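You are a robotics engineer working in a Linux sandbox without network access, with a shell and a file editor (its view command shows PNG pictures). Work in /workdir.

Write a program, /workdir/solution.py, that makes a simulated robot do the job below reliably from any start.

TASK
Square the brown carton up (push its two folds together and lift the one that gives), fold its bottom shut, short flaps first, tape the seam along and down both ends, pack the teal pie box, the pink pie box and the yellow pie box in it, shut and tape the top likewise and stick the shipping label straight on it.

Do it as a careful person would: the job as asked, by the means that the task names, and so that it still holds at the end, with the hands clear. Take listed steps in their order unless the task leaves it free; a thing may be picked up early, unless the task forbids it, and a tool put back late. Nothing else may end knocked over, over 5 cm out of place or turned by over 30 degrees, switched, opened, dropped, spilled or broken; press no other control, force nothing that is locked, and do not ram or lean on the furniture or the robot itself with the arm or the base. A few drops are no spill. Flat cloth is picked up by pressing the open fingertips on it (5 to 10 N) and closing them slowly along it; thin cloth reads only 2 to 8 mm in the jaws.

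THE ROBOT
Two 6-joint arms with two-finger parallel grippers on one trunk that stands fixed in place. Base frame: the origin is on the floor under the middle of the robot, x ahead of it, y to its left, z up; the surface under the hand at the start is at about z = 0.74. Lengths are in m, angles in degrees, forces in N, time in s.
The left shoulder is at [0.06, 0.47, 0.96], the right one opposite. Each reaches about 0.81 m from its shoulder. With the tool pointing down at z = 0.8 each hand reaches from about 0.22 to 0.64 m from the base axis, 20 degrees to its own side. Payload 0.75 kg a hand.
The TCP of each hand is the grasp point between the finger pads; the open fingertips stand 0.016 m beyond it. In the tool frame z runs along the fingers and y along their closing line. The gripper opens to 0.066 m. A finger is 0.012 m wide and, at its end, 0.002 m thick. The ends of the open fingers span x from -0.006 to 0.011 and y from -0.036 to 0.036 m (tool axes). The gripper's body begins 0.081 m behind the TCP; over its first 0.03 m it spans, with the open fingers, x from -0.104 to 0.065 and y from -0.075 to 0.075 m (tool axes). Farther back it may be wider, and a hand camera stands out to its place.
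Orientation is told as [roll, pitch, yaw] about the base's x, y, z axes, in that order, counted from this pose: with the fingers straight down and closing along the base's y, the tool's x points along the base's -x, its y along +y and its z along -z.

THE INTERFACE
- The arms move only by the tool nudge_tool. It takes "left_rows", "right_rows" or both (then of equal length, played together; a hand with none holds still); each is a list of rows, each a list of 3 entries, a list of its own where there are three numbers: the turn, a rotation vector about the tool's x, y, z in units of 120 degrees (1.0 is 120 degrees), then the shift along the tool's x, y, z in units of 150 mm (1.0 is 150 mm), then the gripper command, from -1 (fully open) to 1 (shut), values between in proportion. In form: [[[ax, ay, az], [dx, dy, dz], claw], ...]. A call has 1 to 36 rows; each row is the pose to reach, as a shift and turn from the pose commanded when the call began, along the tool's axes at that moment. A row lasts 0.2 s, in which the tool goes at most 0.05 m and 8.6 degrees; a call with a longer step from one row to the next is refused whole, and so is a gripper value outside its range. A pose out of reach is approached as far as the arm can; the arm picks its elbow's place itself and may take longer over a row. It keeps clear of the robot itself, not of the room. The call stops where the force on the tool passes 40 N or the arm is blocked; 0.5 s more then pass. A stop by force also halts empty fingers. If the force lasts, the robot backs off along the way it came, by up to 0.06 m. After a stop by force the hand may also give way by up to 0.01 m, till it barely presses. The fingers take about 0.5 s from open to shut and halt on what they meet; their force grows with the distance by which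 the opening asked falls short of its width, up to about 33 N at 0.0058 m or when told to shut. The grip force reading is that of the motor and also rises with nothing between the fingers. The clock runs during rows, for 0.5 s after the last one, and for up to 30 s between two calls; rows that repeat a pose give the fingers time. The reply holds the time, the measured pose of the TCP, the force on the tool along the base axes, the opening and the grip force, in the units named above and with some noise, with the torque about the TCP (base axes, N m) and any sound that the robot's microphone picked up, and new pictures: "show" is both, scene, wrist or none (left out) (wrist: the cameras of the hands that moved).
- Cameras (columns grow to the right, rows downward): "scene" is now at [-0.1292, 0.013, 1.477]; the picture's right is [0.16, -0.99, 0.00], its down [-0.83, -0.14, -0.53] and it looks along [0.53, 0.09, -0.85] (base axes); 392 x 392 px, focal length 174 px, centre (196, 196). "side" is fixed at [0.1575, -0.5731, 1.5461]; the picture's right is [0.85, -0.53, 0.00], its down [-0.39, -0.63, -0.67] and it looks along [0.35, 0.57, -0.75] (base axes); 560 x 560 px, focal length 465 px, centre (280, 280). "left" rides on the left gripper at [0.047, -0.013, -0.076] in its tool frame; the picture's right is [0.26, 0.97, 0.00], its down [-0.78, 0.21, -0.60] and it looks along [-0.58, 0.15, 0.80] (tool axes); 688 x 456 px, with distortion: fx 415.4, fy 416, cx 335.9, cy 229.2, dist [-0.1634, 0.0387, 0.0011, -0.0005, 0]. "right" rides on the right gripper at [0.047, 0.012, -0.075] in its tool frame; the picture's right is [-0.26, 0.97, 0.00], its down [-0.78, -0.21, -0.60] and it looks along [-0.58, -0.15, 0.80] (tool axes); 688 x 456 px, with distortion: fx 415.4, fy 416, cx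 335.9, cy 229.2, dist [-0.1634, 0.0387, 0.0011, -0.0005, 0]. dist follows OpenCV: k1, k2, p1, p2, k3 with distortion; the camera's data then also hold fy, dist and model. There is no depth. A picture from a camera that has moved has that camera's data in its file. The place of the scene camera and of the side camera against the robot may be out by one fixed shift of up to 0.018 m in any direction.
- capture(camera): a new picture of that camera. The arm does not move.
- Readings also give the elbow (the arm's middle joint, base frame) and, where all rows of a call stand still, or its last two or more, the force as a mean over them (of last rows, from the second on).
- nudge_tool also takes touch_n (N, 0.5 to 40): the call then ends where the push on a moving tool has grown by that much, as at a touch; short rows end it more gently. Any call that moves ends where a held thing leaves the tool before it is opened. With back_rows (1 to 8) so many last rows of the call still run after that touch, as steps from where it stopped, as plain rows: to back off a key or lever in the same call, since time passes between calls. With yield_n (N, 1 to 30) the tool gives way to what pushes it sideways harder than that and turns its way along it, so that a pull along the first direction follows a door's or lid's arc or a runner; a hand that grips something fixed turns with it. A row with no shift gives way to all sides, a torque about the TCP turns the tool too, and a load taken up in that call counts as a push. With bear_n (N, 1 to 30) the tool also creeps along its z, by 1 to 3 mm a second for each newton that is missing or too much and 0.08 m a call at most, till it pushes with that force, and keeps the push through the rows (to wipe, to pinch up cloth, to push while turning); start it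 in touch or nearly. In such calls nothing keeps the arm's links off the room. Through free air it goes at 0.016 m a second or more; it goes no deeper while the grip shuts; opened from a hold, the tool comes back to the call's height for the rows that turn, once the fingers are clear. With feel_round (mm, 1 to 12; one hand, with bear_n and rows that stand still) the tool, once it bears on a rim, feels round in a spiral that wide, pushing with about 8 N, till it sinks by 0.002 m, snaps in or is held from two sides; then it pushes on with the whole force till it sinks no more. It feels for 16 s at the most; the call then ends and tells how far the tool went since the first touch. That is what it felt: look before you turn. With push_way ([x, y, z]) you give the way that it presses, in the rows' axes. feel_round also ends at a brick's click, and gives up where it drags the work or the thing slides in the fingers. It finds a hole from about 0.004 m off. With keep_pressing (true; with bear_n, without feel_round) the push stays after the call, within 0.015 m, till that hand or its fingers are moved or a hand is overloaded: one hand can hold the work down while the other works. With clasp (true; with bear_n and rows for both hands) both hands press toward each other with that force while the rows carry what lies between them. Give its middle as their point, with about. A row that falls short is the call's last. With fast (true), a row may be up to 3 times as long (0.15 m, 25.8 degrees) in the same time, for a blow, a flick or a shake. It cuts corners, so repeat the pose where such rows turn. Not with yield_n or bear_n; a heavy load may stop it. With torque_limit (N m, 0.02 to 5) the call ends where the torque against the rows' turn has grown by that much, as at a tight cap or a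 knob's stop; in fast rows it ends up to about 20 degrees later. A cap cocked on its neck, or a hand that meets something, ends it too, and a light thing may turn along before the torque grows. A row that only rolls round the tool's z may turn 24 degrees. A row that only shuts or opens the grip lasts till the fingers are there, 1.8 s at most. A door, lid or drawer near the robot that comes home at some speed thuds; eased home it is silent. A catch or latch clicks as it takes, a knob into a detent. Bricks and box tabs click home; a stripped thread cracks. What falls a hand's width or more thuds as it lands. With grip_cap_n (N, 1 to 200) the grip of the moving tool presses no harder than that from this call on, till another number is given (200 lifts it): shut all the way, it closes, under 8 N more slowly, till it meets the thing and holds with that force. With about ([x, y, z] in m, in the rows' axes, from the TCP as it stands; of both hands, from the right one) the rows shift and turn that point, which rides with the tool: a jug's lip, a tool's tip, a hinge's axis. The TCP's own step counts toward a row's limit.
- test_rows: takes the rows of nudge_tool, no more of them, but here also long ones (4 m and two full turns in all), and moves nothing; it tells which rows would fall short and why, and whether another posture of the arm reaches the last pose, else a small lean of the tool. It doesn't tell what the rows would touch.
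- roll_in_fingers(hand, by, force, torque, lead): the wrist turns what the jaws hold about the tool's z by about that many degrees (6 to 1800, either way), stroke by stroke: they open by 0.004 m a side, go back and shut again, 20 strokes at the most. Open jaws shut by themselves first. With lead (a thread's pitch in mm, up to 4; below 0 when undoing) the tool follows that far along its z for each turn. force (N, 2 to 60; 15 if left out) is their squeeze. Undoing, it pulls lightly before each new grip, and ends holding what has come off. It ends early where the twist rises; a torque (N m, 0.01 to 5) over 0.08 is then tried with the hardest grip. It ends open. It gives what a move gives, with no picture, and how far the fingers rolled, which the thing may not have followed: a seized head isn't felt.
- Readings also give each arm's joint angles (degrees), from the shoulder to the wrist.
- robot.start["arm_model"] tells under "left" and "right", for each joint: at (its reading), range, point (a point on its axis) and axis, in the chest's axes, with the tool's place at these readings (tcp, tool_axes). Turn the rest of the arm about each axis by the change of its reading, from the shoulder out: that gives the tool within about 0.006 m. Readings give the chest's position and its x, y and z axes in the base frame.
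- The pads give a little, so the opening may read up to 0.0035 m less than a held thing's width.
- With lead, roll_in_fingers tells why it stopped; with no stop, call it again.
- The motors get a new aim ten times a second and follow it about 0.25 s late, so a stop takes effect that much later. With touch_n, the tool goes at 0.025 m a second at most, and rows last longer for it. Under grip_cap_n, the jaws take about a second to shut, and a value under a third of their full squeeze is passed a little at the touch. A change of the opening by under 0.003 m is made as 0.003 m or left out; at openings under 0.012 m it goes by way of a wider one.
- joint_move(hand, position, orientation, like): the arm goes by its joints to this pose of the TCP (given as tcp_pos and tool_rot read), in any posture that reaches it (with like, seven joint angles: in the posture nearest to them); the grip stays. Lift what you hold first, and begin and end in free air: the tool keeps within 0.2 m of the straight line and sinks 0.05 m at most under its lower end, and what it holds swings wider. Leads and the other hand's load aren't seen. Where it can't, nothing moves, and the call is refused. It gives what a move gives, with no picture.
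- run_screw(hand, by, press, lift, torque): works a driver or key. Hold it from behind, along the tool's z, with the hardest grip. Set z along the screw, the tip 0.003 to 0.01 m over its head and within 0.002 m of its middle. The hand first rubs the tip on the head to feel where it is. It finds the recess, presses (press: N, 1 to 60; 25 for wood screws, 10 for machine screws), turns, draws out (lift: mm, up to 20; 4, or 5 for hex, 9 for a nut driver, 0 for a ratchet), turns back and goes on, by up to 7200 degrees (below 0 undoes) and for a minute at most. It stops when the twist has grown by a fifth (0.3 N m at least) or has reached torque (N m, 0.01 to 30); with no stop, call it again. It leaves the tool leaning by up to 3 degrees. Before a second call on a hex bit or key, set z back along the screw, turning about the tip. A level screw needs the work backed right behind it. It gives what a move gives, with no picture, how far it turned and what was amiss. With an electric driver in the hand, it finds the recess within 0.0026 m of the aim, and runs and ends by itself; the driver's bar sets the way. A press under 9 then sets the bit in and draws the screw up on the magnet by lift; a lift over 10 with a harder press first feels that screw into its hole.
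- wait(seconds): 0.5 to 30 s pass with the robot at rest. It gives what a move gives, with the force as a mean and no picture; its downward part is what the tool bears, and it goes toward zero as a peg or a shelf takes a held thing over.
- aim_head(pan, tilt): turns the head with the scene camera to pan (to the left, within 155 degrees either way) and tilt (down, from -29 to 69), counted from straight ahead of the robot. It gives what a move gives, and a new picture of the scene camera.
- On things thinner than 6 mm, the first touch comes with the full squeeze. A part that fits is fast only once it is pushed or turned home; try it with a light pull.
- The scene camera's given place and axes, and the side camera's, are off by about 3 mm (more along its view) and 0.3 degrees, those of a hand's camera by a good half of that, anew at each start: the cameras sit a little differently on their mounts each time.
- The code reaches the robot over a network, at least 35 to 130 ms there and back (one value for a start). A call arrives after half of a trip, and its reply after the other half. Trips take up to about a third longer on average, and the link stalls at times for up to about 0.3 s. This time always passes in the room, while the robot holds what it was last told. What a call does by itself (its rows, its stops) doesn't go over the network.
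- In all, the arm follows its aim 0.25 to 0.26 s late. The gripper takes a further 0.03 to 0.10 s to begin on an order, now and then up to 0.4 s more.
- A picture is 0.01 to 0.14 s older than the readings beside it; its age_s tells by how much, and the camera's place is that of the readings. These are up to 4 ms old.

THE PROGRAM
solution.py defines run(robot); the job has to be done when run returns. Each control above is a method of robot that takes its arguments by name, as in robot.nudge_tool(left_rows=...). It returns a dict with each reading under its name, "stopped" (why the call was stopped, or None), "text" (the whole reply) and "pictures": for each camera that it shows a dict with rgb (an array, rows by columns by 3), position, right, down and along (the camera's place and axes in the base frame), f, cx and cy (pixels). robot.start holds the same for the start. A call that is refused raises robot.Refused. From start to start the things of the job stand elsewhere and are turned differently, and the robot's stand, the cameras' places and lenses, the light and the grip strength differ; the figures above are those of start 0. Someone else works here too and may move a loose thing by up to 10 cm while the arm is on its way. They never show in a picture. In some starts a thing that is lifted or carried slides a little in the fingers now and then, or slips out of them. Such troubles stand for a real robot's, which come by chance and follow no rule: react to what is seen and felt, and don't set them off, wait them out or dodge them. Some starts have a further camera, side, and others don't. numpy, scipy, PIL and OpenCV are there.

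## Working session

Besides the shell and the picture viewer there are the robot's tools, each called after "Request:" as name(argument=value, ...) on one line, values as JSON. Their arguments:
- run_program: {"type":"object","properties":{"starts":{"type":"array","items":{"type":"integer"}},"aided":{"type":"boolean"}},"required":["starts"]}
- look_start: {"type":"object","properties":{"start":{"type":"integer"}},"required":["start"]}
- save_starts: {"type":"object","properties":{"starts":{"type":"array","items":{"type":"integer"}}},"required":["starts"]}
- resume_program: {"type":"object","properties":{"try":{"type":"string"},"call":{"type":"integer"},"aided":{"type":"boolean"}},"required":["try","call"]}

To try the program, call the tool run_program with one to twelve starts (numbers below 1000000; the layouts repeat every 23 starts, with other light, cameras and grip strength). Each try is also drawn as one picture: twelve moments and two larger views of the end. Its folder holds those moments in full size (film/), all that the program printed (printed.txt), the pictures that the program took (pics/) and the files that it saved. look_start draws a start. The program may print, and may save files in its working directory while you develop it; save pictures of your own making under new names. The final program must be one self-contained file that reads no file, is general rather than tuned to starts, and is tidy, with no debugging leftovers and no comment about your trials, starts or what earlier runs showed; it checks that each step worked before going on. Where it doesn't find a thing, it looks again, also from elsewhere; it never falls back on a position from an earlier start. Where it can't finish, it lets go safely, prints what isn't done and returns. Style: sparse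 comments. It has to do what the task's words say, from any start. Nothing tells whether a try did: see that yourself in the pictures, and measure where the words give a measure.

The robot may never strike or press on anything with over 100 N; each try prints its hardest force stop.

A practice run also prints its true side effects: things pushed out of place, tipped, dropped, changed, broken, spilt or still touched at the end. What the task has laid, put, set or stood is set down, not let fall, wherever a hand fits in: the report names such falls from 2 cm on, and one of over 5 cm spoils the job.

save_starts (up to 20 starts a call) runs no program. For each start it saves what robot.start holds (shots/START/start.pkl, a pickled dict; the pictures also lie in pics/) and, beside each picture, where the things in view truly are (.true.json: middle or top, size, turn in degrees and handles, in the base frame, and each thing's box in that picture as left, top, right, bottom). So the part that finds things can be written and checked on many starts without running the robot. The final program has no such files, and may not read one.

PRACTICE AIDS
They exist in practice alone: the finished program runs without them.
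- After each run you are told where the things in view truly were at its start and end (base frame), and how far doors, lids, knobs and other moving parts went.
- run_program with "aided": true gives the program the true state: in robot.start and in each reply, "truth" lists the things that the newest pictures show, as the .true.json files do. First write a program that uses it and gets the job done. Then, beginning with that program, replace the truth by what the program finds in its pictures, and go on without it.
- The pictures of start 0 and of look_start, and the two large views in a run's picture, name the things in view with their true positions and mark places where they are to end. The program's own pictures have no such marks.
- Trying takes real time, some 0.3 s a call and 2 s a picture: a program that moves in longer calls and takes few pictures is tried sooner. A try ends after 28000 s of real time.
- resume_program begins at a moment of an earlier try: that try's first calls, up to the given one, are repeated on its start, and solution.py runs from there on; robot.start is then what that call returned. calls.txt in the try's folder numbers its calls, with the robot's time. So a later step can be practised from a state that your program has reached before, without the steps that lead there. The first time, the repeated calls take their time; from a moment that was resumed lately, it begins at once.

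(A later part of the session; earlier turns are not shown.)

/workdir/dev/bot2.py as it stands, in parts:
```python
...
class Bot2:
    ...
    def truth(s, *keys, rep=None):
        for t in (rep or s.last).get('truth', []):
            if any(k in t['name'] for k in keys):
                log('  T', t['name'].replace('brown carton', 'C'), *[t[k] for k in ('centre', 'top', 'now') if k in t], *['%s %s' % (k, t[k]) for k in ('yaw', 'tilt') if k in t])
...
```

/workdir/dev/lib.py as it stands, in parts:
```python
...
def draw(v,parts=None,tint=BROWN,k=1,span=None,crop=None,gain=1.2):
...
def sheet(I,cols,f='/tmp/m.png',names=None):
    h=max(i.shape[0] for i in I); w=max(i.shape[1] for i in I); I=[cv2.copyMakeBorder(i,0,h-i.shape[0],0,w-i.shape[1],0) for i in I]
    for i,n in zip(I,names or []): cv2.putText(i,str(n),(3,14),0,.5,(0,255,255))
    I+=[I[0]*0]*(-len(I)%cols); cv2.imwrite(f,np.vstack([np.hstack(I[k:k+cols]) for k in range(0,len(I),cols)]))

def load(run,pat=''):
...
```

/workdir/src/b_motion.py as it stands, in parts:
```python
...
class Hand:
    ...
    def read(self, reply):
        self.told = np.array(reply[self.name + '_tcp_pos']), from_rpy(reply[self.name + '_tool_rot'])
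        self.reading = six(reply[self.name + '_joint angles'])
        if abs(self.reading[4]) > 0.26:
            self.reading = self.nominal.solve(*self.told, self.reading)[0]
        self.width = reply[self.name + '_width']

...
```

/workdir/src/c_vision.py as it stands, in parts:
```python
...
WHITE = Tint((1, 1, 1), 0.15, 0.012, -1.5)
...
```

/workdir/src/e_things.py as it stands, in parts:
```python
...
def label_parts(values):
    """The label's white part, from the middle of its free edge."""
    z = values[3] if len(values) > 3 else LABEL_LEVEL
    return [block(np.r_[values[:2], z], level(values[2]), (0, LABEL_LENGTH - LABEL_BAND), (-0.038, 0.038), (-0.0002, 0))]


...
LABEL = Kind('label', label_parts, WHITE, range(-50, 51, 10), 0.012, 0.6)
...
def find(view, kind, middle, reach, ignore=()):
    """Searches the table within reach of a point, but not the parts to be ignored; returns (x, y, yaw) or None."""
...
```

```bash
cd /workdir && cat src/c_vision.py src/e_things.py
```

```text
# ---------------------------------------------------------------- pictures

@dataclass(frozen=True)
class Tint:
    """A mix of the balanced colours, the share of the brightness from which it counts, and the widest print on it."""
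    mix: tuple
    share: float
    fill: float = 0.0
    base: float = 0.0


BROWN = Tint((1, 0, -1), 0.06)
TAPE = Tint((1, -1, 0), 0.018)
RED = Tint((1, -0.5, -0.5), 0.17)
HANDLE = Tint((1, -2, 1), 0.2)
PAPER = Tint((-0.85, 0.15, 1.15), 0.08, 0.012)
WHITE = Tint((1, 1, 1), 0.15, 0.012, -1.5)
PIE_TINTS = {'teal': Tint((-1, 0.5, 0.5), 0.08, 0.05, -0.05), 'pink': Tint((0.3, -1, 0.7), 0.028, 0.05, -0.03),
             'yellow': Tint((-0.3, 1.3, -1), 0.07, 0.05, -0.08)}


class View:
    """One picture and its camera."""

    def __init__(self, name, picture, arms, reading=None):
        self.name, self.arms, self.reading = name, arms, reading
        self.rgb = picture['rgb']
        u, _, vt = np.linalg.svd(np.column_stack([picture['right'], picture['down'], picture['along']]))
        self.told = self.p, self.R = np.array(picture['position'], float), u @ vt
        self.f = np.array([picture['f'], picture.get('fy', picture['f'])])
        self.middle = np.array([picture['cx'], picture['cy']]) - 0.5
        self.lens = np.zeros(5) if picture.get('dist') is None else np.array(picture['dist'], float)
        self.size = np.array(self.rgb.shape[1::-1])
        self.hidden, self.clutter = np.zeros(self.rgb.shape[:2], np.float32), []
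        self.blur = 2.0 if name == 'scene' else 3.0

    def place(self, mount, hand=None):
        """Corrects the camera's pose for its mount and, on a hand, for the arm's calibration."""
        p, R = self.told
        if hand:
            (p0, R0), (p1, R1) = hand.nominal.pose(self.reading), hand.arm.pose(self.reading + hand.offset)
            p, R = p1 + R1 @ R0.T @ (p - p0), R1 @ R0.T @ R
        self.p, self.R = p + R @ mount[:3], R @ rot(mount[3:])

    @property
    def scale(self):
        """Pixels to the metre on the table."""
        return self.f[0] * max(-self.R[2, 2], 0.6) / max(self.p[2] - TABLE - 0.02, 0.1)

    def distort(self, xy):
        k1, k2, p1, p2, k3 = self.lens
        x, y = xy[..., :1], xy[..., 1:]
        r2 = np.minimum(x * x + y * y, 2.0)
        skew = np.concatenate([2 * p1 * x * y + p2 * (r2 + 2 * x * x), p1 * (r2 + 2 * y * y) + 2 * p2 * x * y], -1)
        return (xy * (1 + r2 * (k1 + r2 * (k2 + r2 * k3))) + skew) * self.f + self.middle

    def depth(self, points):
        return (points - self.p) @ self.R[:, 2]

    def flat(self, points):
        local = (points - self.p) @ self.R
        return local[..., :2] / np.maximum(local[..., 2:], 1e-3)

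    def pixel(self, points):
        return self.distort(self.flat(points))

    def on(self, pixels, z):
        """Where the pixels' rays meet the level z."""
        pixels = np.asarray(pixels, float)
        xy = (pixels - self.middle) / self.f
        for _ in range(10):
            xy = xy + (pixels - self.distort(xy)) / self.f
        rays = np.concatenate([xy, np.ones_like(xy[..., :1])], -1) @ self.R.T
        return self.p + rays * ((z - self.p[2]) / rays[..., 2:])

    def inside(self, pixels, margin=2):
        return ((pixels > margin) & (pixels < self.size - 1 - margin)).all(-1)

    def screened(self, points, blocks):
        """Which of the points lie behind one of the blocks."""
        corners = np.array(blocks)
        inverse = np.linalg.inv(corners[:, [4, 2, 1]] - corners[:, :1])
        start = np.einsum('bi,bij->bj', self.p - corners[:, 0], inverse)
        crossings = np.array([[-start], [1 - start]]) / (np.einsum('ni,bij->nbj', points - self.p, inverse) + 1e-12)
        return (crossings.min(0).max(-1) < crossings.max(0).min(-1).clip(max=0.985)).any(1)

    def table_colours(self):
        pixels = self.pixel(grid(0.33, 0.66, -0.5, 0.35, 0.01) + Z * TABLE).reshape(-1, 2)
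        pixels = pixels[self.inside(pixels)].astype(int)
        return self.rgb[pixels[:, 1], pixels[:, 0]]

    def balance(self, white):
        """Scales the table's colour to one and hides what is dark where the arms are."""
        self.colour = cv2.GaussianBlur(self.rgb.astype(np.float32), (0, 0), 0.25 * self.blur) / np.float32(white)
        self.light = self.colour.sum(-1) + 0.1
        arms = self.silhouette([part[self.depth(part) > 0.02] for part in self.arms if self.depth(part).max() > 0.03])
        arms = grown(arms, self.f[0] * 0.035) & (self.light < 1.7) & (self.share(BROWN) < 0.08)
        self.hidden = grown(arms, self.blur - 1).astype(np.float32)

    def signal(self, tint):
        return self.colour @ np.float32(tint.mix) + tint.base

    def share(self, tint):
        return self.signal(tint) / self.light

    def stripe(self, tint, spot, normal, across):
        """Whether a spot on a face shows more of the tint than the face does on both sides of it."""
        along = np.cross(normal, across) * np.linspace(-0.003, 0.003, 5)[:, None]
        pixels = self.pixel(spot + along + across * np.array([-0.044, -0.04, -0.01, 0, 0.01, 0.04, 0.044])[:, None, None])
        if unit(self.p - spot) @ normal < 0.15 or not self.inside(pixels).all() or sample(self.hidden, pixels).any():
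            return False
        shares = sample(self.share(tint), pixels)
        return shares[2:5].mean() - shares[[0, 1, 5, 6]].mean() > tint.share

    def area(self, tint, parts):
        """About how many square metres of the tint show within the parts' silhouette."""
        return (~grown(self.share(tint) < tint.share, 1) * self.silhouette(parts)).sum() / self.scale ** 2

    def ahead(self, parts):
        return [part for part in parts if self.depth(part).min() > 0.02]

    def silhouette(self, parts, scale=1):
        mask = np.zeros(self.size[::-1] * scale, np.uint8)
        for part in parts:
            pixels = ((self.pixel(part) + 0.5) * scale - 0.5) * 16
            cv2.fillConvexPoly(mask, cv2.convexHull(pixels.clip(-1e6, 1e6).astype(np.int32)), 1, shift=4)
        return mask

    def outline(self, parts):
        """Points on the outline of convex parts, as (corner, corner, share), with outward normals in pixels."""
        corners = np.concatenate(parts)
        xy = self.flat(corners) * self.f[0]
        samples, hulls, first = [], [], 0
        for part in parts:
            i = first + cv2.convexHull(xy[first:first + len(part)].astype(np.float32), returnPoints=False)[:, 0]
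            j = np.roll(i, -1)
            normals = (xy[j] - xy[i])[:, ::-1] * [1, -1]
            normals /= np.linalg.norm(normals, axis=1, keepdims=True) + 1e-9
            hulls.append((normals, (normals * xy[i]).sum(1)))
            for a, b, normal in zip(i, j, normals):
                count = int(norm(corners[a] - corners[b]) / 0.007 + 0.4)
                samples += [(a, b, (k + 0.5) / count, *normal) for k in range(count)]
            first += len(part)
        samples = np.array(samples)
        spots, normals = samples[:, :3], samples[:, 3:]
        at = self.flat(spot_points(corners, spots)) * self.f[0]

        def covered(by):
            return np.any([((at + normals * by) @ n.T < d).all(1) for n, d in hulls], axis=0)

        keep = covered(-self.blur) & ~covered(0.7) & ~covered(1.5 * self.blur) & (abs(at) < 1.2 * self.f[0]).all(1)
        keep &= self.inside(self.distort(at / self.f[0]), 2 * self.blur)
        along = normals[:, ::-1] * [-1, 1]
        along = self.distort((at + along) / self.f[0]) - self.distort(at / self.f[0])
        normals = along[:, ::-1] * [1, -1] / np.linalg.norm(along, axis=1, keepdims=True)
        return spots[keep], normals[keep]

    def edges(self, pixels, normals, span, tint):
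        """Looks along the normals for where the tint ends: the pixels found, which were found, which could be."""
        half = int(2 * max(self.blur, span / 5))
        steps = np.arange(-int(2 * span) - half, int(2 * span) + half + 1) / 2
        lines = pixels[:, None] + normals[:, None] * steps[:, None]
        signal, light = sample(self.signal(tint), lines), sample(self.light, lines)
        blind = (sample(self.hidden, lines) > 0.3) | ~self.inside(lines)

        def sides(values):
            total = np.cumsum(values, 1)
            mean = (total[:, half:] - total[:, :-half]) / half
            return mean[:, :-half] - values[:, half:-half] / half + values[:, :-2 * half] / half, mean[:, half:]

        (s_in, s_out), (l_in, l_out), unseen = sides(signal), sides(light), sum(sides(blind * 1.0)) > 1e-6
        inner, outer = s_in / l_in / tint.share, s_out / l_out / tint.share
        score = (np.minimum(inner, 2) - outer.clip(0)) * (inner > 1) * (outer < 0.6 * inner) * ~unseen
        best = (score * (1 - 0.3 * (steps[half:-half] / span) ** 2)).argmax(1)
        rows = np.arange(len(pixels))
        fall = (signal[:, :-1] - signal[:, 1:]).clip(0) ** 2 + 1e-12
        middles, at = steps[:-1] + 0.25, steps[half:-half][best]
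        for width in (half / 2, self.blur / 2):
            weight = fall * np.exp(-0.5 * ((middles - at[:, None]) / width) ** 2) + 1e-30
            at = weight @ middles / weight.sum(1)
        return pixels + normals * at[:, None], score[rows, best] > 0.5, ~unseen[:, unseen.shape[1] // 2]


def grown(mask, by):
    return cv2.dilate(mask.astype(np.uint8), np.ones((2 * int(by) + 1,) * 2, np.uint8)) > 0


def grid(x0, x1, y0, y1, step):
    x, y = np.meshgrid(np.arange(x0, x1, step), np.arange(y0, y1, step), indexing='ij')
    return np.stack([x, y, 0 * x], -1)


def sample(image, pixels):
    pixels = pixels.astype(np.float32)
    return cv2.remap(image, pixels[..., 0], pixels[..., 1], cv2.INTER_LINEAR, borderMode=cv2.BORDER_REPLICATE)


def spot_points(corners, spots):
    a, b = corners[spots[:, 0].astype(int)], corners[spots[:, 1].astype(int)]
    return a + (b - a) * spots[:, 2:]


def block(origin, axes, *spans):
    return origin + np.array([(a, b, c) for a in spans[0] for b in spans[1] for c in spans[2]]) @ np.array(axes)


def table_white(views):
    colours = np.concatenate([view.table_colours() for view in views]).astype(float)
    blue = colours[:, 2]
    return np.median(colours[(blue >= np.percentile(blue, 75)) & (blue <= np.percentile(blue, 95))], axis=0)


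@dataclass
class Fit:
    values: np.ndarray
    doubt: np.ndarray
    match: float
    count: int


def fit(shape, guess, spread, views, tint, reaches=(0.02, 0.01, 0.005, 0.003), wobble=0.001):
    """Fits the parameters of shape(values), a list of convex parts, to the tint's edges in the views.

    reaches: how far to look for an edge, round by round. wobble: how far a camera's place may be off.
    """
    guess, spread, n = np.array(guess, float), np.array(spread, float), len(guess)
    x = np.zeros(n + 2 * len(views))
    hessian, match, count = np.eye(len(x)), 0.0, 0
    for reach in reaches:
        parts, found, expected = shape(guess + x[:n] * spread), [], 0
        for k, view in enumerate(views):
            corners = np.concatenate(parts)
            if view.depth(corners).min() < 0.02:
                continue
            spots, normals = view.outline(parts)
            if len(spots) < 4:
                continue
            points = spot_points(corners, spots)
            scale = view.f[0] / np.median(view.depth(points))
            span = float(np.clip(reach * scale, 2, 90))
            shift = x[n + 2 * k:n + 2 * k + 2] * wobble * scale
            pixels, good, open_ = view.edges(view.pixel(points) + shift, normals, span, tint)
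            expected += (good | open_).sum()
            if good.any():
                found.append((k, view, spots[good], normals[good], pixels[good], scale, max(0.6, span / 6)))
        if not found:
            return Fit(guess, spread, 0.0, 0)

        def misses(x):
            corners = np.concatenate(shape(guess + x[:n] * spread))
            return np.concatenate([
                ((view.pixel(spot_points(corners, spots)) + x[n + 2 * k:n + 2 * k + 2] * wobble * scale - pixels)
                 * normals).sum(1) / noise for k, view, spots, normals, pixels, scale, noise in found])

        worth = np.concatenate([np.full(len(f[2]), min(1, 30 / len(f[2]))) for f in found])
        for _ in range(2):
            miss = misses(x)
            J = np.column_stack([(misses(x + 1e-3 * e) - miss) / 1e-3 for e in np.eye(len(x))])
            step = np.zeros(len(x))
            for tolerance in (8, 4, 2, 1.5, 1.5):
                weighted = J.T * (worth / (1 + ((miss + J @ step) / tolerance) ** 2))
                hessian = weighted @ J + np.eye(len(x))
                step = -np.linalg.solve(hessian, weighted @ miss + x)
            x = x + step
        count = int((abs(misses(x)) < 2).sum())
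        match = count / max(expected, 1)
    return Fit(guess + x[:n] * spread, np.sqrt(np.diag(np.linalg.inv(hessian)))[:n] * spread, match, count)


def evidence(view, tint):
    """+1 where the tint shows and -1 where it doesn't."""
    votes = np.clip(2 * view.share(tint) / tint.share - 2, -1, 1)
    size = int(tint.fill * view.scale) // 2 * 2 + 1
    votes = cv2.morphologyEx(votes, cv2.MORPH_CLOSE, np.ones((size, size), np.uint8))
    return np.where((view.hidden > 0) & (votes < 0), -0.3, votes).astype(np.float32)


def misfit(view, parts, tint):
    """The area where the tint and the parts' silhouette disagree, as a share of the silhouette."""
    inside, tinted, hidden = view.silhouette(parts) > 0, view.share(tint) > tint.share, view.hidden > 0
    slack = 0.004 * view.scale
    missing = ~grown(~inside, slack) & ~binary_fill_holes(inside & (tinted | hidden))
    extra = grown(inside, 0.025 * view.scale) & ~grown(inside, slack) & tinted & ~hidden
    return (missing.sum() + extra.sum()) / (inside.sum() + 1)


def search(view, votes, shape, places, reach, rim):
    """Slides shape(x, y, ...) over the votes from each of the places; returns the best score (to 1) and place."""
    results = []
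    for place in places:
        place = np.array(place, float)
        for limit in (reach, 0.02):
            parts = shape(place)
            mask = view.silhouette(parts, 2)
            mask = cv2.resize(mask.astype(np.float32), tuple(view.size), interpolation=cv2.INTER_AREA)
            mask = 1.6 * mask - 0.6 * cv2.dilate(mask, np.ones((int(rim * view.scale + 1) * 2 + 1,) * 2, np.uint8))
            x, y, w, h = cv2.boundingRect((mask != 0).astype(np.uint8))
            if w * h == 0:
                break
            centre = np.concatenate(parts).mean(0)
            m = int(limit * view.scale) + 1
            padded = cv2.copyMakeBorder(votes, m, m, m, m, cv2.BORDER_CONSTANT, value=-0.3)
            scores = cv2.matchTemplate(padded[y:y + h + 2 * m, x:x + w + 2 * m], mask[y:y + h, x:x + w], cv2.TM_CCORR)
            _, score, _, shift = cv2.minMaxLoc(scores)
            place[:2] += (view.on(view.pixel(centre) + shift - m, centre[2]) - centre)[:2].clip(-0.5, 0.5)
        else:
            results.append((score / abs(mask).sum(), place))
    return max(results, key=lambda result: result[0], default=(0, np.array(places[0], float)))


# ---------------------------------------------------------------- the other things

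GUN_LEVEL, PIE_LEVEL, LABEL_LEVEL = TABLE + 0.033, TABLE + 0.022, TABLE + 0.075
LABEL_LENGTH, LABEL_BAND = 0.114, 0.019


def level(yaw, side=1):
    return heading(yaw), side * heading(yaw + 90), Z


def gun_parts(roller, axes):
    """Roll and handle. From the roller's middle the axes run forward, toward the roll and along the roller."""
    ring = [(0.0545 * cos(a) - 0.1045, 0.0545 * sin(a) + 0.06, z) for a in range(0, 360, 20) for z in (-0.025, 0.024)]
    bar = [(u, 0.033 + w * s, z * t) for w, z in ((0.0114, 0.007), (0.009, 0.0118), (0.004, 0.014))
           for u in (-0.2945, -0.1645) for s in (-1, 1) for t in (-1, 1)]
    return [roller + np.array(points) @ np.array(axes) for points in (ring, bar)]


def lying_gun(values):
    return gun_parts(np.r_[values[:2], GUN_LEVEL], level(values[2]))


def pie_parts(values, bottom=-0.018):
    return [block(np.r_[values[:2], PIE_LEVEL], level(values[2]), (-0.059, 0.059), (-0.024, 0.024), (bottom, 0.018))]


def pie_lid(values):
    """A pie box is recognised by its lid, since its sides may lie in deep shade."""
    return pie_parts(values, 0.017)


def label_parts(values):
    """The label's white part, from the middle of its free edge."""
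    z = values[3] if len(values) > 3 else LABEL_LEVEL
    return [block(np.r_[values[:2], z], level(values[2]), (0, LABEL_LENGTH - LABEL_BAND), (-0.038, 0.038), (-0.0002, 0))]


def gun_blocks(values):
    spans = [((-0.16, -0.05), (0.005, 0.115), (0, 0.06)), ((-0.165, 0.012), (-0.015, 0.05), (0, 0.06)),
             ((-0.295, -0.165), (0.022, 0.044), (0, 0.047))]
    return [block(np.r_[values[:2], TABLE], level(values[2]), *span) for span in spans]


def feeder_blocks(label):
    return [block(np.r_[label[:2], TABLE], level(label[2]), *span) for span in
            (((0.02, 0.145), (-0.06, 0.06), (0, 0.075)), ((0, 0.02), (-0.038, 0.038), (0.055, 0.075)))]


@dataclass(frozen=True)
class Kind:
    """What a thing looks like: shape(x, y, yaw), its tint, its yaws, how much room is round it and how well it has to match."""
    name: str
    shape: object
    tint: Tint
    yaws: range
    rim: float = 0.006
    match: float = 0.33


FLAT = Kind('flat carton', lambda values: Lying(*values, 2).parts(), BROWN, range(-175, 0, 8))
GUN = Kind('tape gun', lying_gun, BROWN, range(-60, 61, 10))
LABEL = Kind('label', label_parts, WHITE, range(-50, 51, 10), 0.012, 0.6)
PIES = {name: Kind(name + ' pie box', pie_lid, tint, range(0, 180, 15)) for name, tint in PIE_TINTS.items()}


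def find(view, kind, middle, reach, ignore=()):
    """Searches the table within reach of a point, but not the parts to be ignored; returns (x, y, yaw) or None."""
    top = np.concatenate(kind.shape(ZERO))[:, 2].max()
    region = block(np.r_[middle[:2], 0], np.eye(3), (-reach, reach), (-reach, reach), (TABLE, top))
    inside = view.silhouette([region]) > view.silhouette(view.ahead(ignore))
    votes = np.where(inside, evidence(view, kind.tint), -1).astype(np.float32)
    place = middle
    for limit in (reach, 0.02):
        score, place = search(view, votes, kind.shape, [(*place[:2], yaw) for yaw in kind.yaws], limit, kind.rim)
    found = fit(kind.shape, place, [0.02, 0.02, 8], [view], kind.tint, (0.012, 0.006, 0.003, 0.002))
    shown = view.inside(view.pixel(np.concatenate(kind.shape(found.values)))).mean()
    sure = score > 0.5 and found.match > kind.match and shown > 0.7 and (found.doubt < [0.004, 0.004, 3]).all()
    return found.values if sure else None


def table_edge(view):
    """Where the table begins, ahead of the robot."""
    points = grid(0.15, 0.42, -0.55, 0.3, 0.004) + Z * TABLE
    pixels = view.pixel(points)
    plain = (abs(sample(view.share(BROWN), pixels)) < 0.05) & (sample(view.light, pixels) > 1.9)
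    rows = plain.mean(1)
    steps = [rows[i:i + 4].min() - rows[i - 4:i].min() for i in range(4, len(rows) - 4)]
    return points[4 + int(np.argmax(steps)), 0, 0]
```

```bash
cd /workdir && cat src/f_bot.py src/l_label.py src/m_main.py; cat dev/lib.py; cat dev/r.py; cat b.sh
```

```text
# ---------------------------------------------------------------- the robot in its room

def box(*spans):
    return block(ZERO, np.eye(3), *spans)


def gap(points, corners):
    """Signed distances from points to a block."""
    edges = corners[[4, 2, 1]] - corners[0]
    sizes = np.linalg.norm(edges, axis=1)
    local = (points - corners[0]) @ (edges / sizes[:, None]).T
    beyond = np.maximum(-local, local - sizes)
    return np.linalg.norm(beyond.clip(0), axis=-1) + beyond.max(-1).clip(max=0)


def clearance(balls, blocks):
    centres, radii = balls
    return min((gap(centres, corners) - radii).min() for corners in blocks)


AWAY = {name: Aim(np.array([0.36, 0.45 * side, 1.08]), from_rpy(ZERO), 0.066) for name, side in zip(HANDS, (1, -1))}


class Bot(Mover):
    """Looks with the cameras and moves round the things that it knows of."""

    def __init__(self, robot):
        super().__init__(robot)
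        self.head, self.white = np.zeros(6), {}
        self.edge = self.carton = self.before = self.gun = self.gun_home = self.label = None
        self.pies, self.packed = {}, []
        self.things = {'robot': [box((-0.5, 0.16), (-0.7, 0.7), (0, 0.825))],
                       'table': [box((0.18, 1.2), (-1, 1), (0, TABLE))],
                       'leaflet': [box((0.72, 1.2), (-0.45, 0.05), (0, 1.0))],
                       'unknown': [box((0.18, 1.2), (-1, 1), (0, 0.82))]}

    def snap(self, name):
        arms = self.left.bodies() + self.right.bodies()
        picture = self.robot.capture(camera=name)['pictures'][name]
        view = View(name, picture, arms, self.hands[name].reading if name in HANDS else None)
        self.place(view)
        return view

    def place(self, view):
        hand = self.hands.get(view.name)
        view.place(hand.mount if hand else self.head, hand)

    def view(self, name):
        view = self.snap(name)
        view.balance(self.white[name])
        view.clutter = view.ahead(self.things.get('gun', []) + self.things.get('yellow', []))
        if name == 'scene':
            view.hidden[view.silhouette([box((self.edge, self.edge), (-1, 1), (TABLE - 0.25, TABLE))]) > 0] = 1
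        return view

    def face(self, name, target, distance, turn=0, tilt=-20):
        """Points a hand's camera at the target, from as steeply above it as the hand can get."""
        hand = self.hands[name]
        for aim in (hand.viewing(target, turn, t, 0, distance) for t in range(tilt, 60, 6)):
            if hand.reaches(aim, 0.2) and self.room(hand, hand.posture(aim)) > 0.03:
                return self.travel(name, aim)
        raise Trouble('the %s hand cannot get a view' % name)

    def touch(self, depth=0.004, **aims):
        """Presses along each aim's force, and returns for each hand the step from its aim to the surface."""
        ways = {name: unit(aim.F) for name, aim in aims.items()}
        self.go(step=0.003, hold=1, **{name: aim.moved(ways[name] * depth) for name, aim in aims.items()})
        return [way * (way @ self.hands[name].beyond(aims[name])) for name, way in ways.items()]

    def withdraw(self, by=0.07, **shifts):
        """Takes the force off the hands, then moves each by its shift and lifts it."""
        self.go(**{name: self.hands[name].aim.pushing() for name in shifts})
        self.go(**{name: self.hands[name].aim.moved(shift) for name, shift in shifts.items()})
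        self.go(**{name: self.hands[name].aim.up(by) for name in shifts})

    def release(self, name):
        """Lets go and lifts the hand off the work."""
        hand = self.hands[name]
        hand.carry()
        if self.room(hand, hand.q) < 0.03 or hand.F.any():
            free = hand.now.opened(min(0.066, max(hand.w, hand.width + 0.012)))
            for aim in (free, free.back(0.05), free.back(0.05).up(0.08)):
                with suppress(Trouble):
                    self.go(step=0.015, hold=1, **{name: aim})

    def obstacles(self, *but):
        blocks = [corners for name, thing in self.things.items() if name not in but for corners in thing]
        return blocks + (self.carton.parts() if self.carton and 'carton' not in but else [])

    def room(self, hand, q):
        """How far the arm in the posture q stays from everything."""
        centres, radii = balls = hand.balls(q)
        others, sizes = (self.right if hand is self.left else self.left).balls()
        apart = np.linalg.norm(centres[::3, None] - others[::2], axis=-1) - radii[::3, None] - sizes[::2]
        return min(clearance(balls, self.obstacles()), apart.min() - 0.02)

    def travel(self, name, aim, then=()):
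        """Goes to an aim through free air, in a posture that suits the aims that follow."""
        hand = self.hands[name]
        goal = hand.posture(aim, then)
        need(hand.arm.solve(aim.p, aim.R, goal)[1] > -1, 'the %s hand cannot reach its place' % name)

        def raised(q, by):
            p, R = hand.arm.pose(q)
            inward = unit((hand.arm.shoulder - p) * [1, 1, 0])
            options = [hand.arm.solve(p + by * (Z + share * inward), R, q)[0] for share in (0.4, 0.6, 0.8, 1)]
            return max((v for v in options if hand.arm.room(v)[3:].min() > 0), key=lambda v: min(v[2], 0.7), default=q)

        def margin(route):
            legs = zip([hand.q] + route, route)
            return min(self.room(hand, q) for a, b in legs for q in np.linspace(a, b, 2 + int(abs(b - a).max() / 0.1)))

        enough = min(0.03, self.room(hand, hand.q), self.room(hand, goal)) - 0.004
        routes = [[goal]]
        for by in (0.06, 0.12, 0.2):
            first, last = raised(hand.q, by), raised(goal, by)
            routes += [[first, goal], [last, goal], [first, last, goal]]
        routes.append([first, hand.posture(AWAY[name]), last, goal])
        for q in next((route for route in routes if margin(route) > enough), None) or max(routes, key=margin):
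            self.swing(hand, q, aim.w if q is goal else None)
        if hand.lost or abs(hand.q - hand.joints).max() > 0.04:
            self.jump(hand, goal)
        if aim.w is not None and aim.w != hand.w:
            self.grip(name, aim.w, 1)


# ---------------------------------------------------------------- the label

LABEL_OFF = 0.035


def label_hold(spot, yaw, skew, droop, w=0.0):
    """The jaws over and under the label's free end; skew turns the hand aside from the label's length."""
    return tip(spot, about(Z, yaw) @ about(Y, droop) @ leaning(70, skew, flip=-1), w)


def take_label(bot):
    """Lifts the label off its feeder by its free end; returns the skew of the hold."""
    find_label(bot)
    hand, yaw = bot.left, bot.label[2]

    def taking(skew, into, height=0.0, w=0.0):
        return label_hold(np.r_[bot.label[:2], LABEL_LEVEL + height] + heading(yaw) * into, yaw, skew, 0, w)

    def merit(skew):
        postures = [hand.posture(taking(skew, into)) for into in (-0.04, 0.014)]
        free = min(clearance(hand.balls(q), bot.carton.parts()) for q in postures)
        return min(hand.arm.room(postures[1]).min(), 0.12) + 10 * min(free, 0.015)

    skew = max((0, -8, 8, -16, -24), key=merit)
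    at = partial(taking, skew)
    bot.travel('left', at(-0.04, 0.06, 0.03), [at(0), label_hold(bot.carton.top, bot.carton.yaw + 180, skew, 8)])
    bot.go(left=at(-0.03, 0, 0.03))
    bot.go(step=0.01, left=at(0.014, 0, 0.03))
    bot.settle('left')
    bot.grip('left', 0, 3, grip_cap_n=200)
    bot.follow(left=sweep_of(at, [(0.014, 0), (0.016, 0.015), (0.014, 0.04), (0.005, 0.08), (-0.05, 0.15)], 0.008))
    return skew


def press_label(bot, along, far, force=4):
    """Lifts two fingertips and presses them on the label; wiping would drag the carton."""
    def fingers(height, down=0.0):
        return tip(bot.carton.at(along, far, height), leaning(35, bot.carton.yaw, True), 0.04, -down * Z)

    if bot.right.F.any():
        bot.go(right=bot.right.aim.pushing().up(0.018))
    else:
        bot.travel('right', fingers(0.05))
    bot.go(right=fingers(0.018))
    bot.touch(right=fingers(0.004, force))


def lay_label(bot, skew):
    """Lays the label along the far flap, hanging end first, and lets go once that end is pressed on."""
    def laying(along, height, w=0.0):
        return label_hold(bot.carton.at(along, LABEL_OFF, height), bot.carton.yaw + 180, skew, 8, w)

    aside = bot.left.aim
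    bot.left.carry(0, box((-0.038, 0.038), (-0.035, 0.035), (0, 0.115)))
    for _ in range(3):
        with suppress(Trouble):
            look(bot, 'right')
            bot.travel('left', laying(0.03, 0.12))
            still_there(bot)
            break
        bot.travel('left', aside)
    else:
        raise Trouble('the label could not be brought over the carton')
    bot.left.carry()
    keys = [(0.022, 0.09), (0.024, 0.068), (0.034, 0.045), (0.041, 0.025), (0.043, 0.009)]
    bot.go(left=laying(*keys[0]))
    bot.settle('left')
    bot.follow(left=sweep_of(laying, keys, 0.006))
    press_label(bot, -0.04, LABEL_OFF)
    press_label(bot, -0.015, LABEL_OFF, 6)
    bot.go(hold=1, left=laying(0.043, 0.011, 0.006))
    bot.go(step=0.008, left=laying(0.085, 0.012, 0.006))
    bot.go(left=laying(0.15, 0.08, 0.03))
    bot.withdraw(0.04, right=0.02 * Z)


def label_on_top(bot):
    """The label's middle (along, far) and its turn on the carton, or None."""
    views = look(bot, *HANDS)
    carton = bot.carton
    ahead = int(carton.yaw) - 180
    kind = Kind('label', lambda values: label_parts((*values, carton.top[2] + BOARD / 2)), PAPER, range(ahead - 30, ahead + 31, 10))
    place = find(views[1], kind, carton.top, 0.11)
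    if place is None:
        return None
    middle = np.r_[place[:2], 0] + heading(place[2]) * LABEL_LENGTH / 2 - carton.top
    return middle @ carton.a, middle @ carton.far, nearest(place[2] - carton.yaw, 0, 180)


def stick_label(bot):
    place = label_on_top(bot)
    if place is None:
        lay_label(bot, take_label(bot))
        place = label_on_top(bot)
    need(place is not None, 'the label is not on the carton')
    bot.travel('left', AWAY['left'])
    for along in np.linspace(-0.047, 0.047, 6):
        press_label(bot, place[0] + along, min(place[1], 0.045))
    bot.withdraw(0.04, right=0.02 * Z)
    place = label_on_top(bot)
    need(place is not None and abs(place[2]) < 8, 'the label is not straight')


# ---------------------------------------------------------------- the job

def retreat(bot):
    for _ in range(3):
        if bot.gun_home is not None and holds_gun(bot):
            with suppress(Trouble):
                return_gun(bot)
    for name in HANDS:
        bot.release(name)


def attempt(bot, steps, tries=5):
    """Runs the steps, which skip what is already done; after trouble it looks afresh and starts over."""
    for count in range(tries):
        try:
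            if count and bot.gun is not None:
                look(bot, *HANDS)
            if bot.gun_home is not None:
                recover_gun(bot)
            for step in steps:
                step(bot)
            return True
        except Trouble as trouble:
            print('Trouble: %s.' % trouble)
            retreat(bot)
    return False


def phases():
    return {'find the things': [calibrate, find_things],
            'square the carton up, shut and tape its bottom':
                [square_up, turn_over, fold_bottom_shorts, bring_to_work, shut_and_tape],
            'stand the carton on its bottom': [turn_back],
            'pack the pie boxes': [pack_pies],
            'shut and tape the top': [ready_top, fold_top_shorts, bring_to_work, shut_and_tape],
            'stick the label on': [bring_to_work, stick_label]}


def work(bot, undone):
    for what, steps in list(undone.items()):
        if not attempt(bot, steps):
            break
        del undone[what]
    for name in HANDS:
        with suppress(Trouble):
            bot.travel(name, AWAY[name])
    print('Not done: %s.' % '; '.join(undone) if undone else 'The carton is packed, taped and labelled.')


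def run(robot):
    work(Bot(robot), phases())
import sys,glob,pickle,os,time
sys.path.insert(0,'/workdir/dev'); from truths import truths
for _f in sorted(glob.glob('/workdir/src/*.py')): exec(compile(open(_f).read(),_f,'exec'))
np.set_printoptions(precision=4,suppress=True,linewidth=200)
def shot(s):
    st=pickle.load(open('/workdir/shots/%d/start.pkl'%s,'rb')); hs=[Hand(h,st) for h in HANDS]; v=View('scene',st['pictures']['scene'])
    sp=[h.spheres() for h in hs]; v.balance(table_white([v]),np.concatenate([a for a,_ in sp]),np.concatenate([r for _,r in sp])); return st,v
def draw(v,parts=None,tint=BROWN,k=1,span=None,crop=None,gain=1.2):
    im=np.clip(v.rgb[...,::-1]*gain,0,255).astype(np.uint8); im[v.hidden>0.5,0]=120
    im=cv2.resize(im,None,fx=k,fy=k,interpolation=cv2.INTER_CUBIC); P=lambda p:tuple(int(round(((c+0.5)*k-0.5)*16)) for c in p)
    if parts is not None and v.depth(np.concatenate(parts)).min()>0.02:
        sp,n=v.outline(parts)
        if len(sp):
            px=v.pixel(spot_points(np.concatenate(parts),sp)); m,g,o=v.edges(px,n,span or v.blur*1.5,tint)
            for a,b,c,d in zip(px,m,g,o):
                cv2.circle(im,P(a),20,(0,255,0) if c else (0,0,255) if d else (255,255,0),-1,cv2.LINE_AA,4)
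                if c: cv2.line(im,P(a),P(b),(255,0,255),1,cv2.LINE_AA,4)
    if crop is not None:
        c=v.pixel(crop[0]); x,y=int(c[0]*k),int(c[1]*k); w,h=crop[1]; im=cv2.copyMakeBorder(im,h,h,w,w,0)[y+h//2:y+h//2+h,x+w//2:x+w//2+w]
    return im
def sheet(I,cols,f='/tmp/m.png',names=None):
    h=max(i.shape[0] for i in I); w=max(i.shape[1] for i in I); I=[cv2.copyMakeBorder(i,0,h-i.shape[0],0,w-i.shape[1],0) for i in I]
    for i,n in zip(I,names or []): cv2.putText(i,str(n),(3,14),0,.5,(0,255,255))
    I+=[I[0]*0]*(-len(I)%cols); cv2.imwrite(f,np.vstack([np.hstack(I[k:k+cols]) for k in range(0,len(I),cols)]))

def load(run,pat=''):
    V=[]
    for f in sorted(glob.glob('/workdir/runs/%s/v/*%s*.pkl'%(run,pat))):
        d=pickle.load(open(f,'rb')); v=View.__new__(View); v.__dict__.update(d['view']); v.rgb=cv2.imdecode(v.rgb,1); v.hidden=np.zeros(v.rgb.shape[:2],np.float32); v.truth=d['truth']; v.file=os.path.basename(f); v.carton=d['carton']; v.white=d['white']
        if not hasattr(v,'arms'):
            b=state(run,'cal'); v.arms=[]
            if v.name in HANDS: h=b.hands[v.name]; h.reading=v.reading; b.place(v); v.arms=h.bodies()
        if v.name in v.white: v.balance(v.white[v.name])
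        if v.name=='scene' and os.path.exists('/workdir/runs/%s/calibrate.state'%run):
            e=state(run,'calibrate').edge; v.hidden[v.silhouette([box((e,e),(-1,1),(TABLE-.25,TABLE))])>0]=1
        if 'clutter' not in d['view'] or not v.clutter:
            th=state(run,'find_things').things if os.path.exists('/workdir/runs/%s/find_things.state'%run) else {}; v.clutter=v.ahead(th.get('gun',[])+th.get('yellow',[]))
        V.append(v)
    return V
def unpack_state(o):
    if isinstance(o, tuple) and len(o) == 3 and isinstance(o[0], str) and o[0] == '@':
        c = globals()[o[1]]; x = c.__new__(c); x.__dict__.update(unpack_state(o[2])); return x
    if isinstance(o, dict): return {k: unpack_state(v) for k, v in o.items()}
    return o
def state(run,name):
    n,d=pickle.load(open('/workdir/runs/%s/%s.state'%(run,name),'rb')); bot=Bot.__new__(Bot); bot.__dict__.update(unpack_state(d)); bot.left,bot.right=bot.hands['left'],bot.hands['right']
    import copy
    for h in bot.hands.values():
        if not hasattr(h,'nominal'): h.arm.base=np.eye(3); h.nominal=copy.deepcopy(h.arm)
    return bot
def resid(v,parts,tint=BROWN,span=3):
    sp,n=v.outline(parts); px=v.pixel(spot_points(np.concatenate(parts),sp)); m,g,o=v.edges(px,n,span,tint); r=((m-px)*n).sum(1); return r[g],g.sum(),(g|o).sum()
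def run(robot): stages(Bot(Spy(robot)), troubles=6)
#!/bin/sh
# b.sh MAIN [dry starts...] : dev build
cd /workdir; m=$1; shift; cat src/*.py dev/hooks.py dev/m2.py $m > solution.py; python3 -m py_compile solution.py && [ -n "$1" ] && python3 dev/dry2.py "$@" 2>&1 | tail -60; true
```

```bash
cd /workdir && cat > /tmp/a.py <<'E'
exec(open('/workdir/dev/lib.py').read())
V=[v for v in load('088_start30','left') if v.file[:4] in ('0637','0639','0662','0664','0688','0690')]
I=[]
for v in V:
    for sp in [(0.66, 0.13), (0.62, 0.24)]:
        p=find(v,LABEL,sp,0.2)
        print(v.file,sp,p)
    I.append(draw(v,label_parts(p) if p is not None else None,WHITE,gain=1))
sheet(I,3,names=[v.file for v in V])
E
python3 /tmp/a.py
```

```text
0639_stick_label_left.pkl (0.66, 0.13) [ 0.7315  0.1959 18.9415]
0639_stick_label_left.pkl (0.62, 0.24) [ 0.5908  0.1754 20.0147]
0664_stick_label_left.pkl (0.66, 0.13) [ 0.7331  0.1966 17.0308]
0664_stick_label_left.pkl (0.62, 0.24) [ 0.5922  0.1757 20.0283]
0688_stick_label_left.pkl (0.66, 0.13) None
0688_stick_label_left.pkl (0.62, 0.24) [ 0.5922  0.1756 20.0307]
0690_stick_label_left.pkl (0.66, 0.13) [ 0.5921  0.1752 20.0572]
0690_stick_label_left.pkl (0.62, 0.24) [ 0.5921  0.1752 20.0593]
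```

View /tmp/m.png

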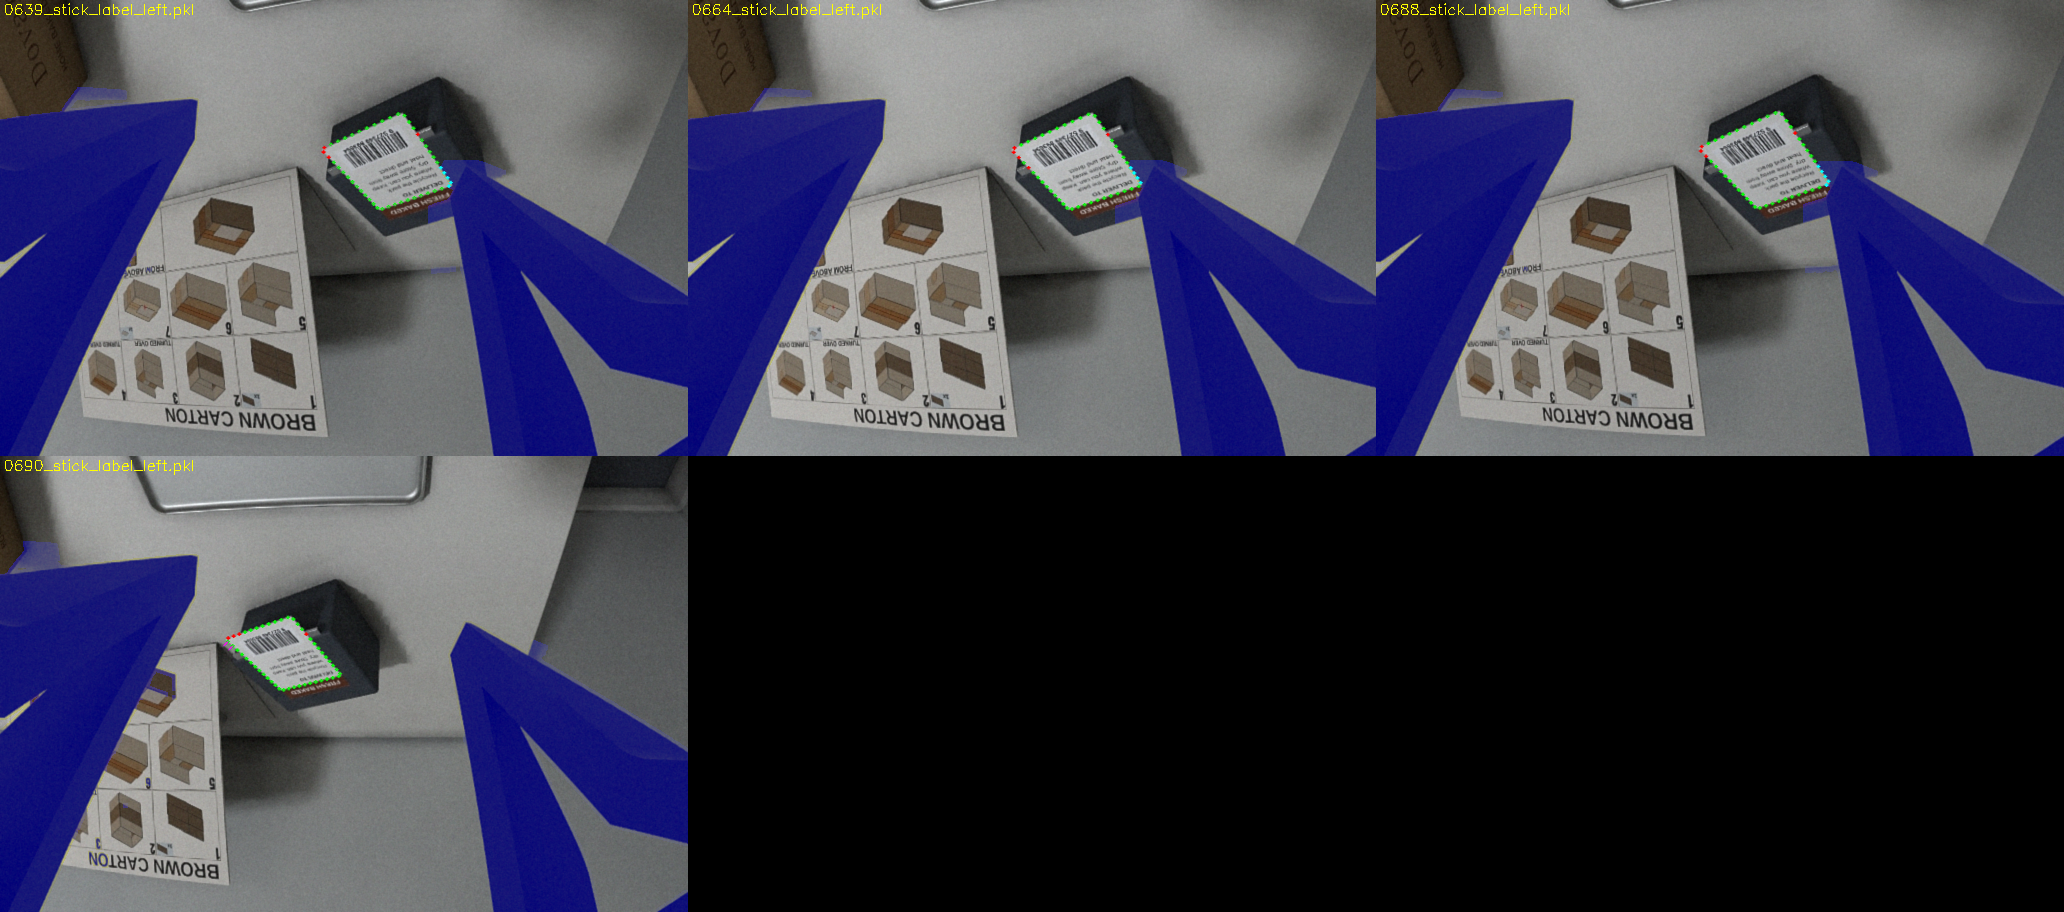

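```bash
cd /workdir; ls -d runs/*_start* | wc -l; for r in 080 081 082 083 084 085 086 087 088; do echo $r $(ls -d runs/${r}_start* | sed 's/.*start//'); done; ls runs/088_start30/v | head -30; python3 - <<'E'
exec(open('/workdir/dev/lib.py').read())
v=load('088_start30','0639')[0]
print([ (t if isinstance(t,str) else t) for t in v.truth][:20] if not isinstance(v.truth,dict) else {k:str(x)[:200] for k,x in v.truth.items()})
E
```

```text
164
080 0 1 10 3 4 6 7 9
081 10 3 9
082 3 9
083 3 4 9
084 7 9
085 11 12 13 14 16 18 21 22
086 10 16 22 4
087 10 16 22 4
088 26 27 29 30 32 33 39 45
0006_calibrate_scene.pkl
0009_calibrate_left.pkl
0012_calibrate_left.pkl
0015_calibrate_left.pkl
0018_calibrate_left.pkl
0021_calibrate_left.pkl
0024_calibrate_left.pkl
0027_calibrate_left.pkl
0031_calibrate_right.pkl
0034_calibrate_right.pkl
0037_calibrate_right.pkl
0040_calibrate_right.pkl
0043_calibrate_right.pkl
0046_calibrate_right.pkl
0049_calibrate_right.pkl
0051_calibrate_scene.pkl
0053_find_things_right.pkl
0055_find_things_left.pkl
0057_find_things_left.pkl
0060_square_up_scene.pkl
0069_square_up_scene.pkl
0070_square_up_left.pkl
0071_square_up_right.pkl
0078_square_up_scene.pkl
0104_square_up_scene.pkl
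0105_square_up_left.pkl
0106_square_up_right.pkl
0108_square_up_scene.pkl
0112_square_up_scene.pkl
0113_square_up_right.pkl
{'C': "[{'name': 'brown carton', 'centre': array([ 0.3678, -0.1858,  0.792 ]), 'size': [0.21, 0.101, 0.004], 'yaw': np.float64(153.23922751712183), 'tilt': 90, 'foot_top_z': [0.742, 0.843]}]", 'pie box': "[{'name': 'pie box', 'centre': array([ 0.4636, -0.1494,  0.765 ]), 'size': [0.118, 0.048, 0.036], 'yaw': np.float64(-119.76077248287818), 'tilt': 0, 'foot_top_z': [0.747, 0.783]}, {'name': 'pie box', ", 'C inside': "[{'name': 'brown carton inside', 'top': [0.4, -0.117, 0.748], 'size': [0.198, 0.138], 'yaw': np.float64(153.23922751712183)}]", 'shipping label': "[{'name': 'shipping label', 'centre': array([0.6472, 0.1954, 0.815 ]), 'size': [0.076, 0.114, 0.0], 'yaw': np.float64(-69.76077248287818), 'tilt': 0, 'foot_top_z': [0.814, 0.816]}]", 'order tray': "[{'name': 'order tray', 'centre': array([0.4141, 0.2134, 0.745 ]), 'size': [0.24, 0.2, 0.011], 'yaw': np.float64(-93.76077248287818), 'tilt': 0, 'foot_top_z': [0.74, 0.751]}]", 'C front top flap': "[{'name': 'brown carton front top flap', 'centre': array([ 0.3856, -0.1517,  0.843 ]), 'handles': [[0.395, -0.125, 0.843]], 'moves': 'turns', 'axis': [-0.89, 0.46, 0.0], 'pivot': [0.364, -0.186, 0.843", 'C left top flap': "[{'name': 'brown carton left top flap', 'centre': array([ 0.4606, -0.1484,  0.839 ]), 'handles': [[0.43, -0.136, 0.839]], 'moves': 'turns', 'axis': [-0.42, -0.91, 0.0], 'pivot': [0.492, -0.165, 0.839]", 'C right top flap': "[{'name': 'brown carton right top flap', 'centre': array([ 0.3393, -0.0829,  0.839 ]), 'handles': [[0.363, -0.095, 0.839]], 'moves': 'turns', 'axis': [0.42, 0.91, 0.0], 'pivot': [0.302, -0.067, 0.839]", 'C back top flap': "[{'name': 'brown carton back top flap', 'centre':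 array([ 0.4143, -0.0796,  0.843 ]), 'handles': [[0.398, -0.106, 0.843]], 'moves': 'turns', 'axis': [0.89, -0.46, 0.0], 'pivot': [0.429, -0.046, 0.843]", 'label feeder': "[{'name': 'label feeder', 'centre': array([0.6711, 0.2045, 0.777 ]), 'size': [0.12, 0.118, 0.075], 'yaw': np.float64(-69.76077248287818), 'tilt': 0, 'foot_top_z': [0.74, 0.815]}]", 'C back wall': "[{'name': 'brown carton back wall', 'centre': array([ 0.4322, -0.0455,  0.792 ]), 'moves': 'turns', 'axis': [0.0, 0.0, -1.0], 'pivot': [0.335, 0.0, 0.792], 'now': 92.6, 'shut_open': [90.0, 0.0]}]", 'C left wall': "[{'name': 'brown carton left wall', 'centre': array([ 0.4957, -0.1643,  0.792 ]), 'moves': 'turns', 'axis': [0.0, 0.0, -1.0], 'pivot': [0.521, -0.096, 0.792], 'now': 87.4, 'shut_open': [90.0, 0.0]}]", 'C right wall': "[{'name': 'brown carton right wall', 'centre': array([ 0.3053, -0.067 ,  0.792 ]), 'moves': 'turns', 'axis': [0.0, 0.0, -1.0], 'pivot': [0.272, -0.136, 0.792], 'now': 87.4, 'shut_open': [90.0, 0.0]}]", 'C front bottom flap': "[{'name': 'brown carton front bottom flap', 'centre': array([ 0.3856, -0.1517,  0.742 ]), 'handles': [[0.426, -0.141, 0.742]], 'moves': 'turns', 'axis': [0.89, -0.46, 0.0], 'pivot': [0.364, -0.186, 0."}
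```

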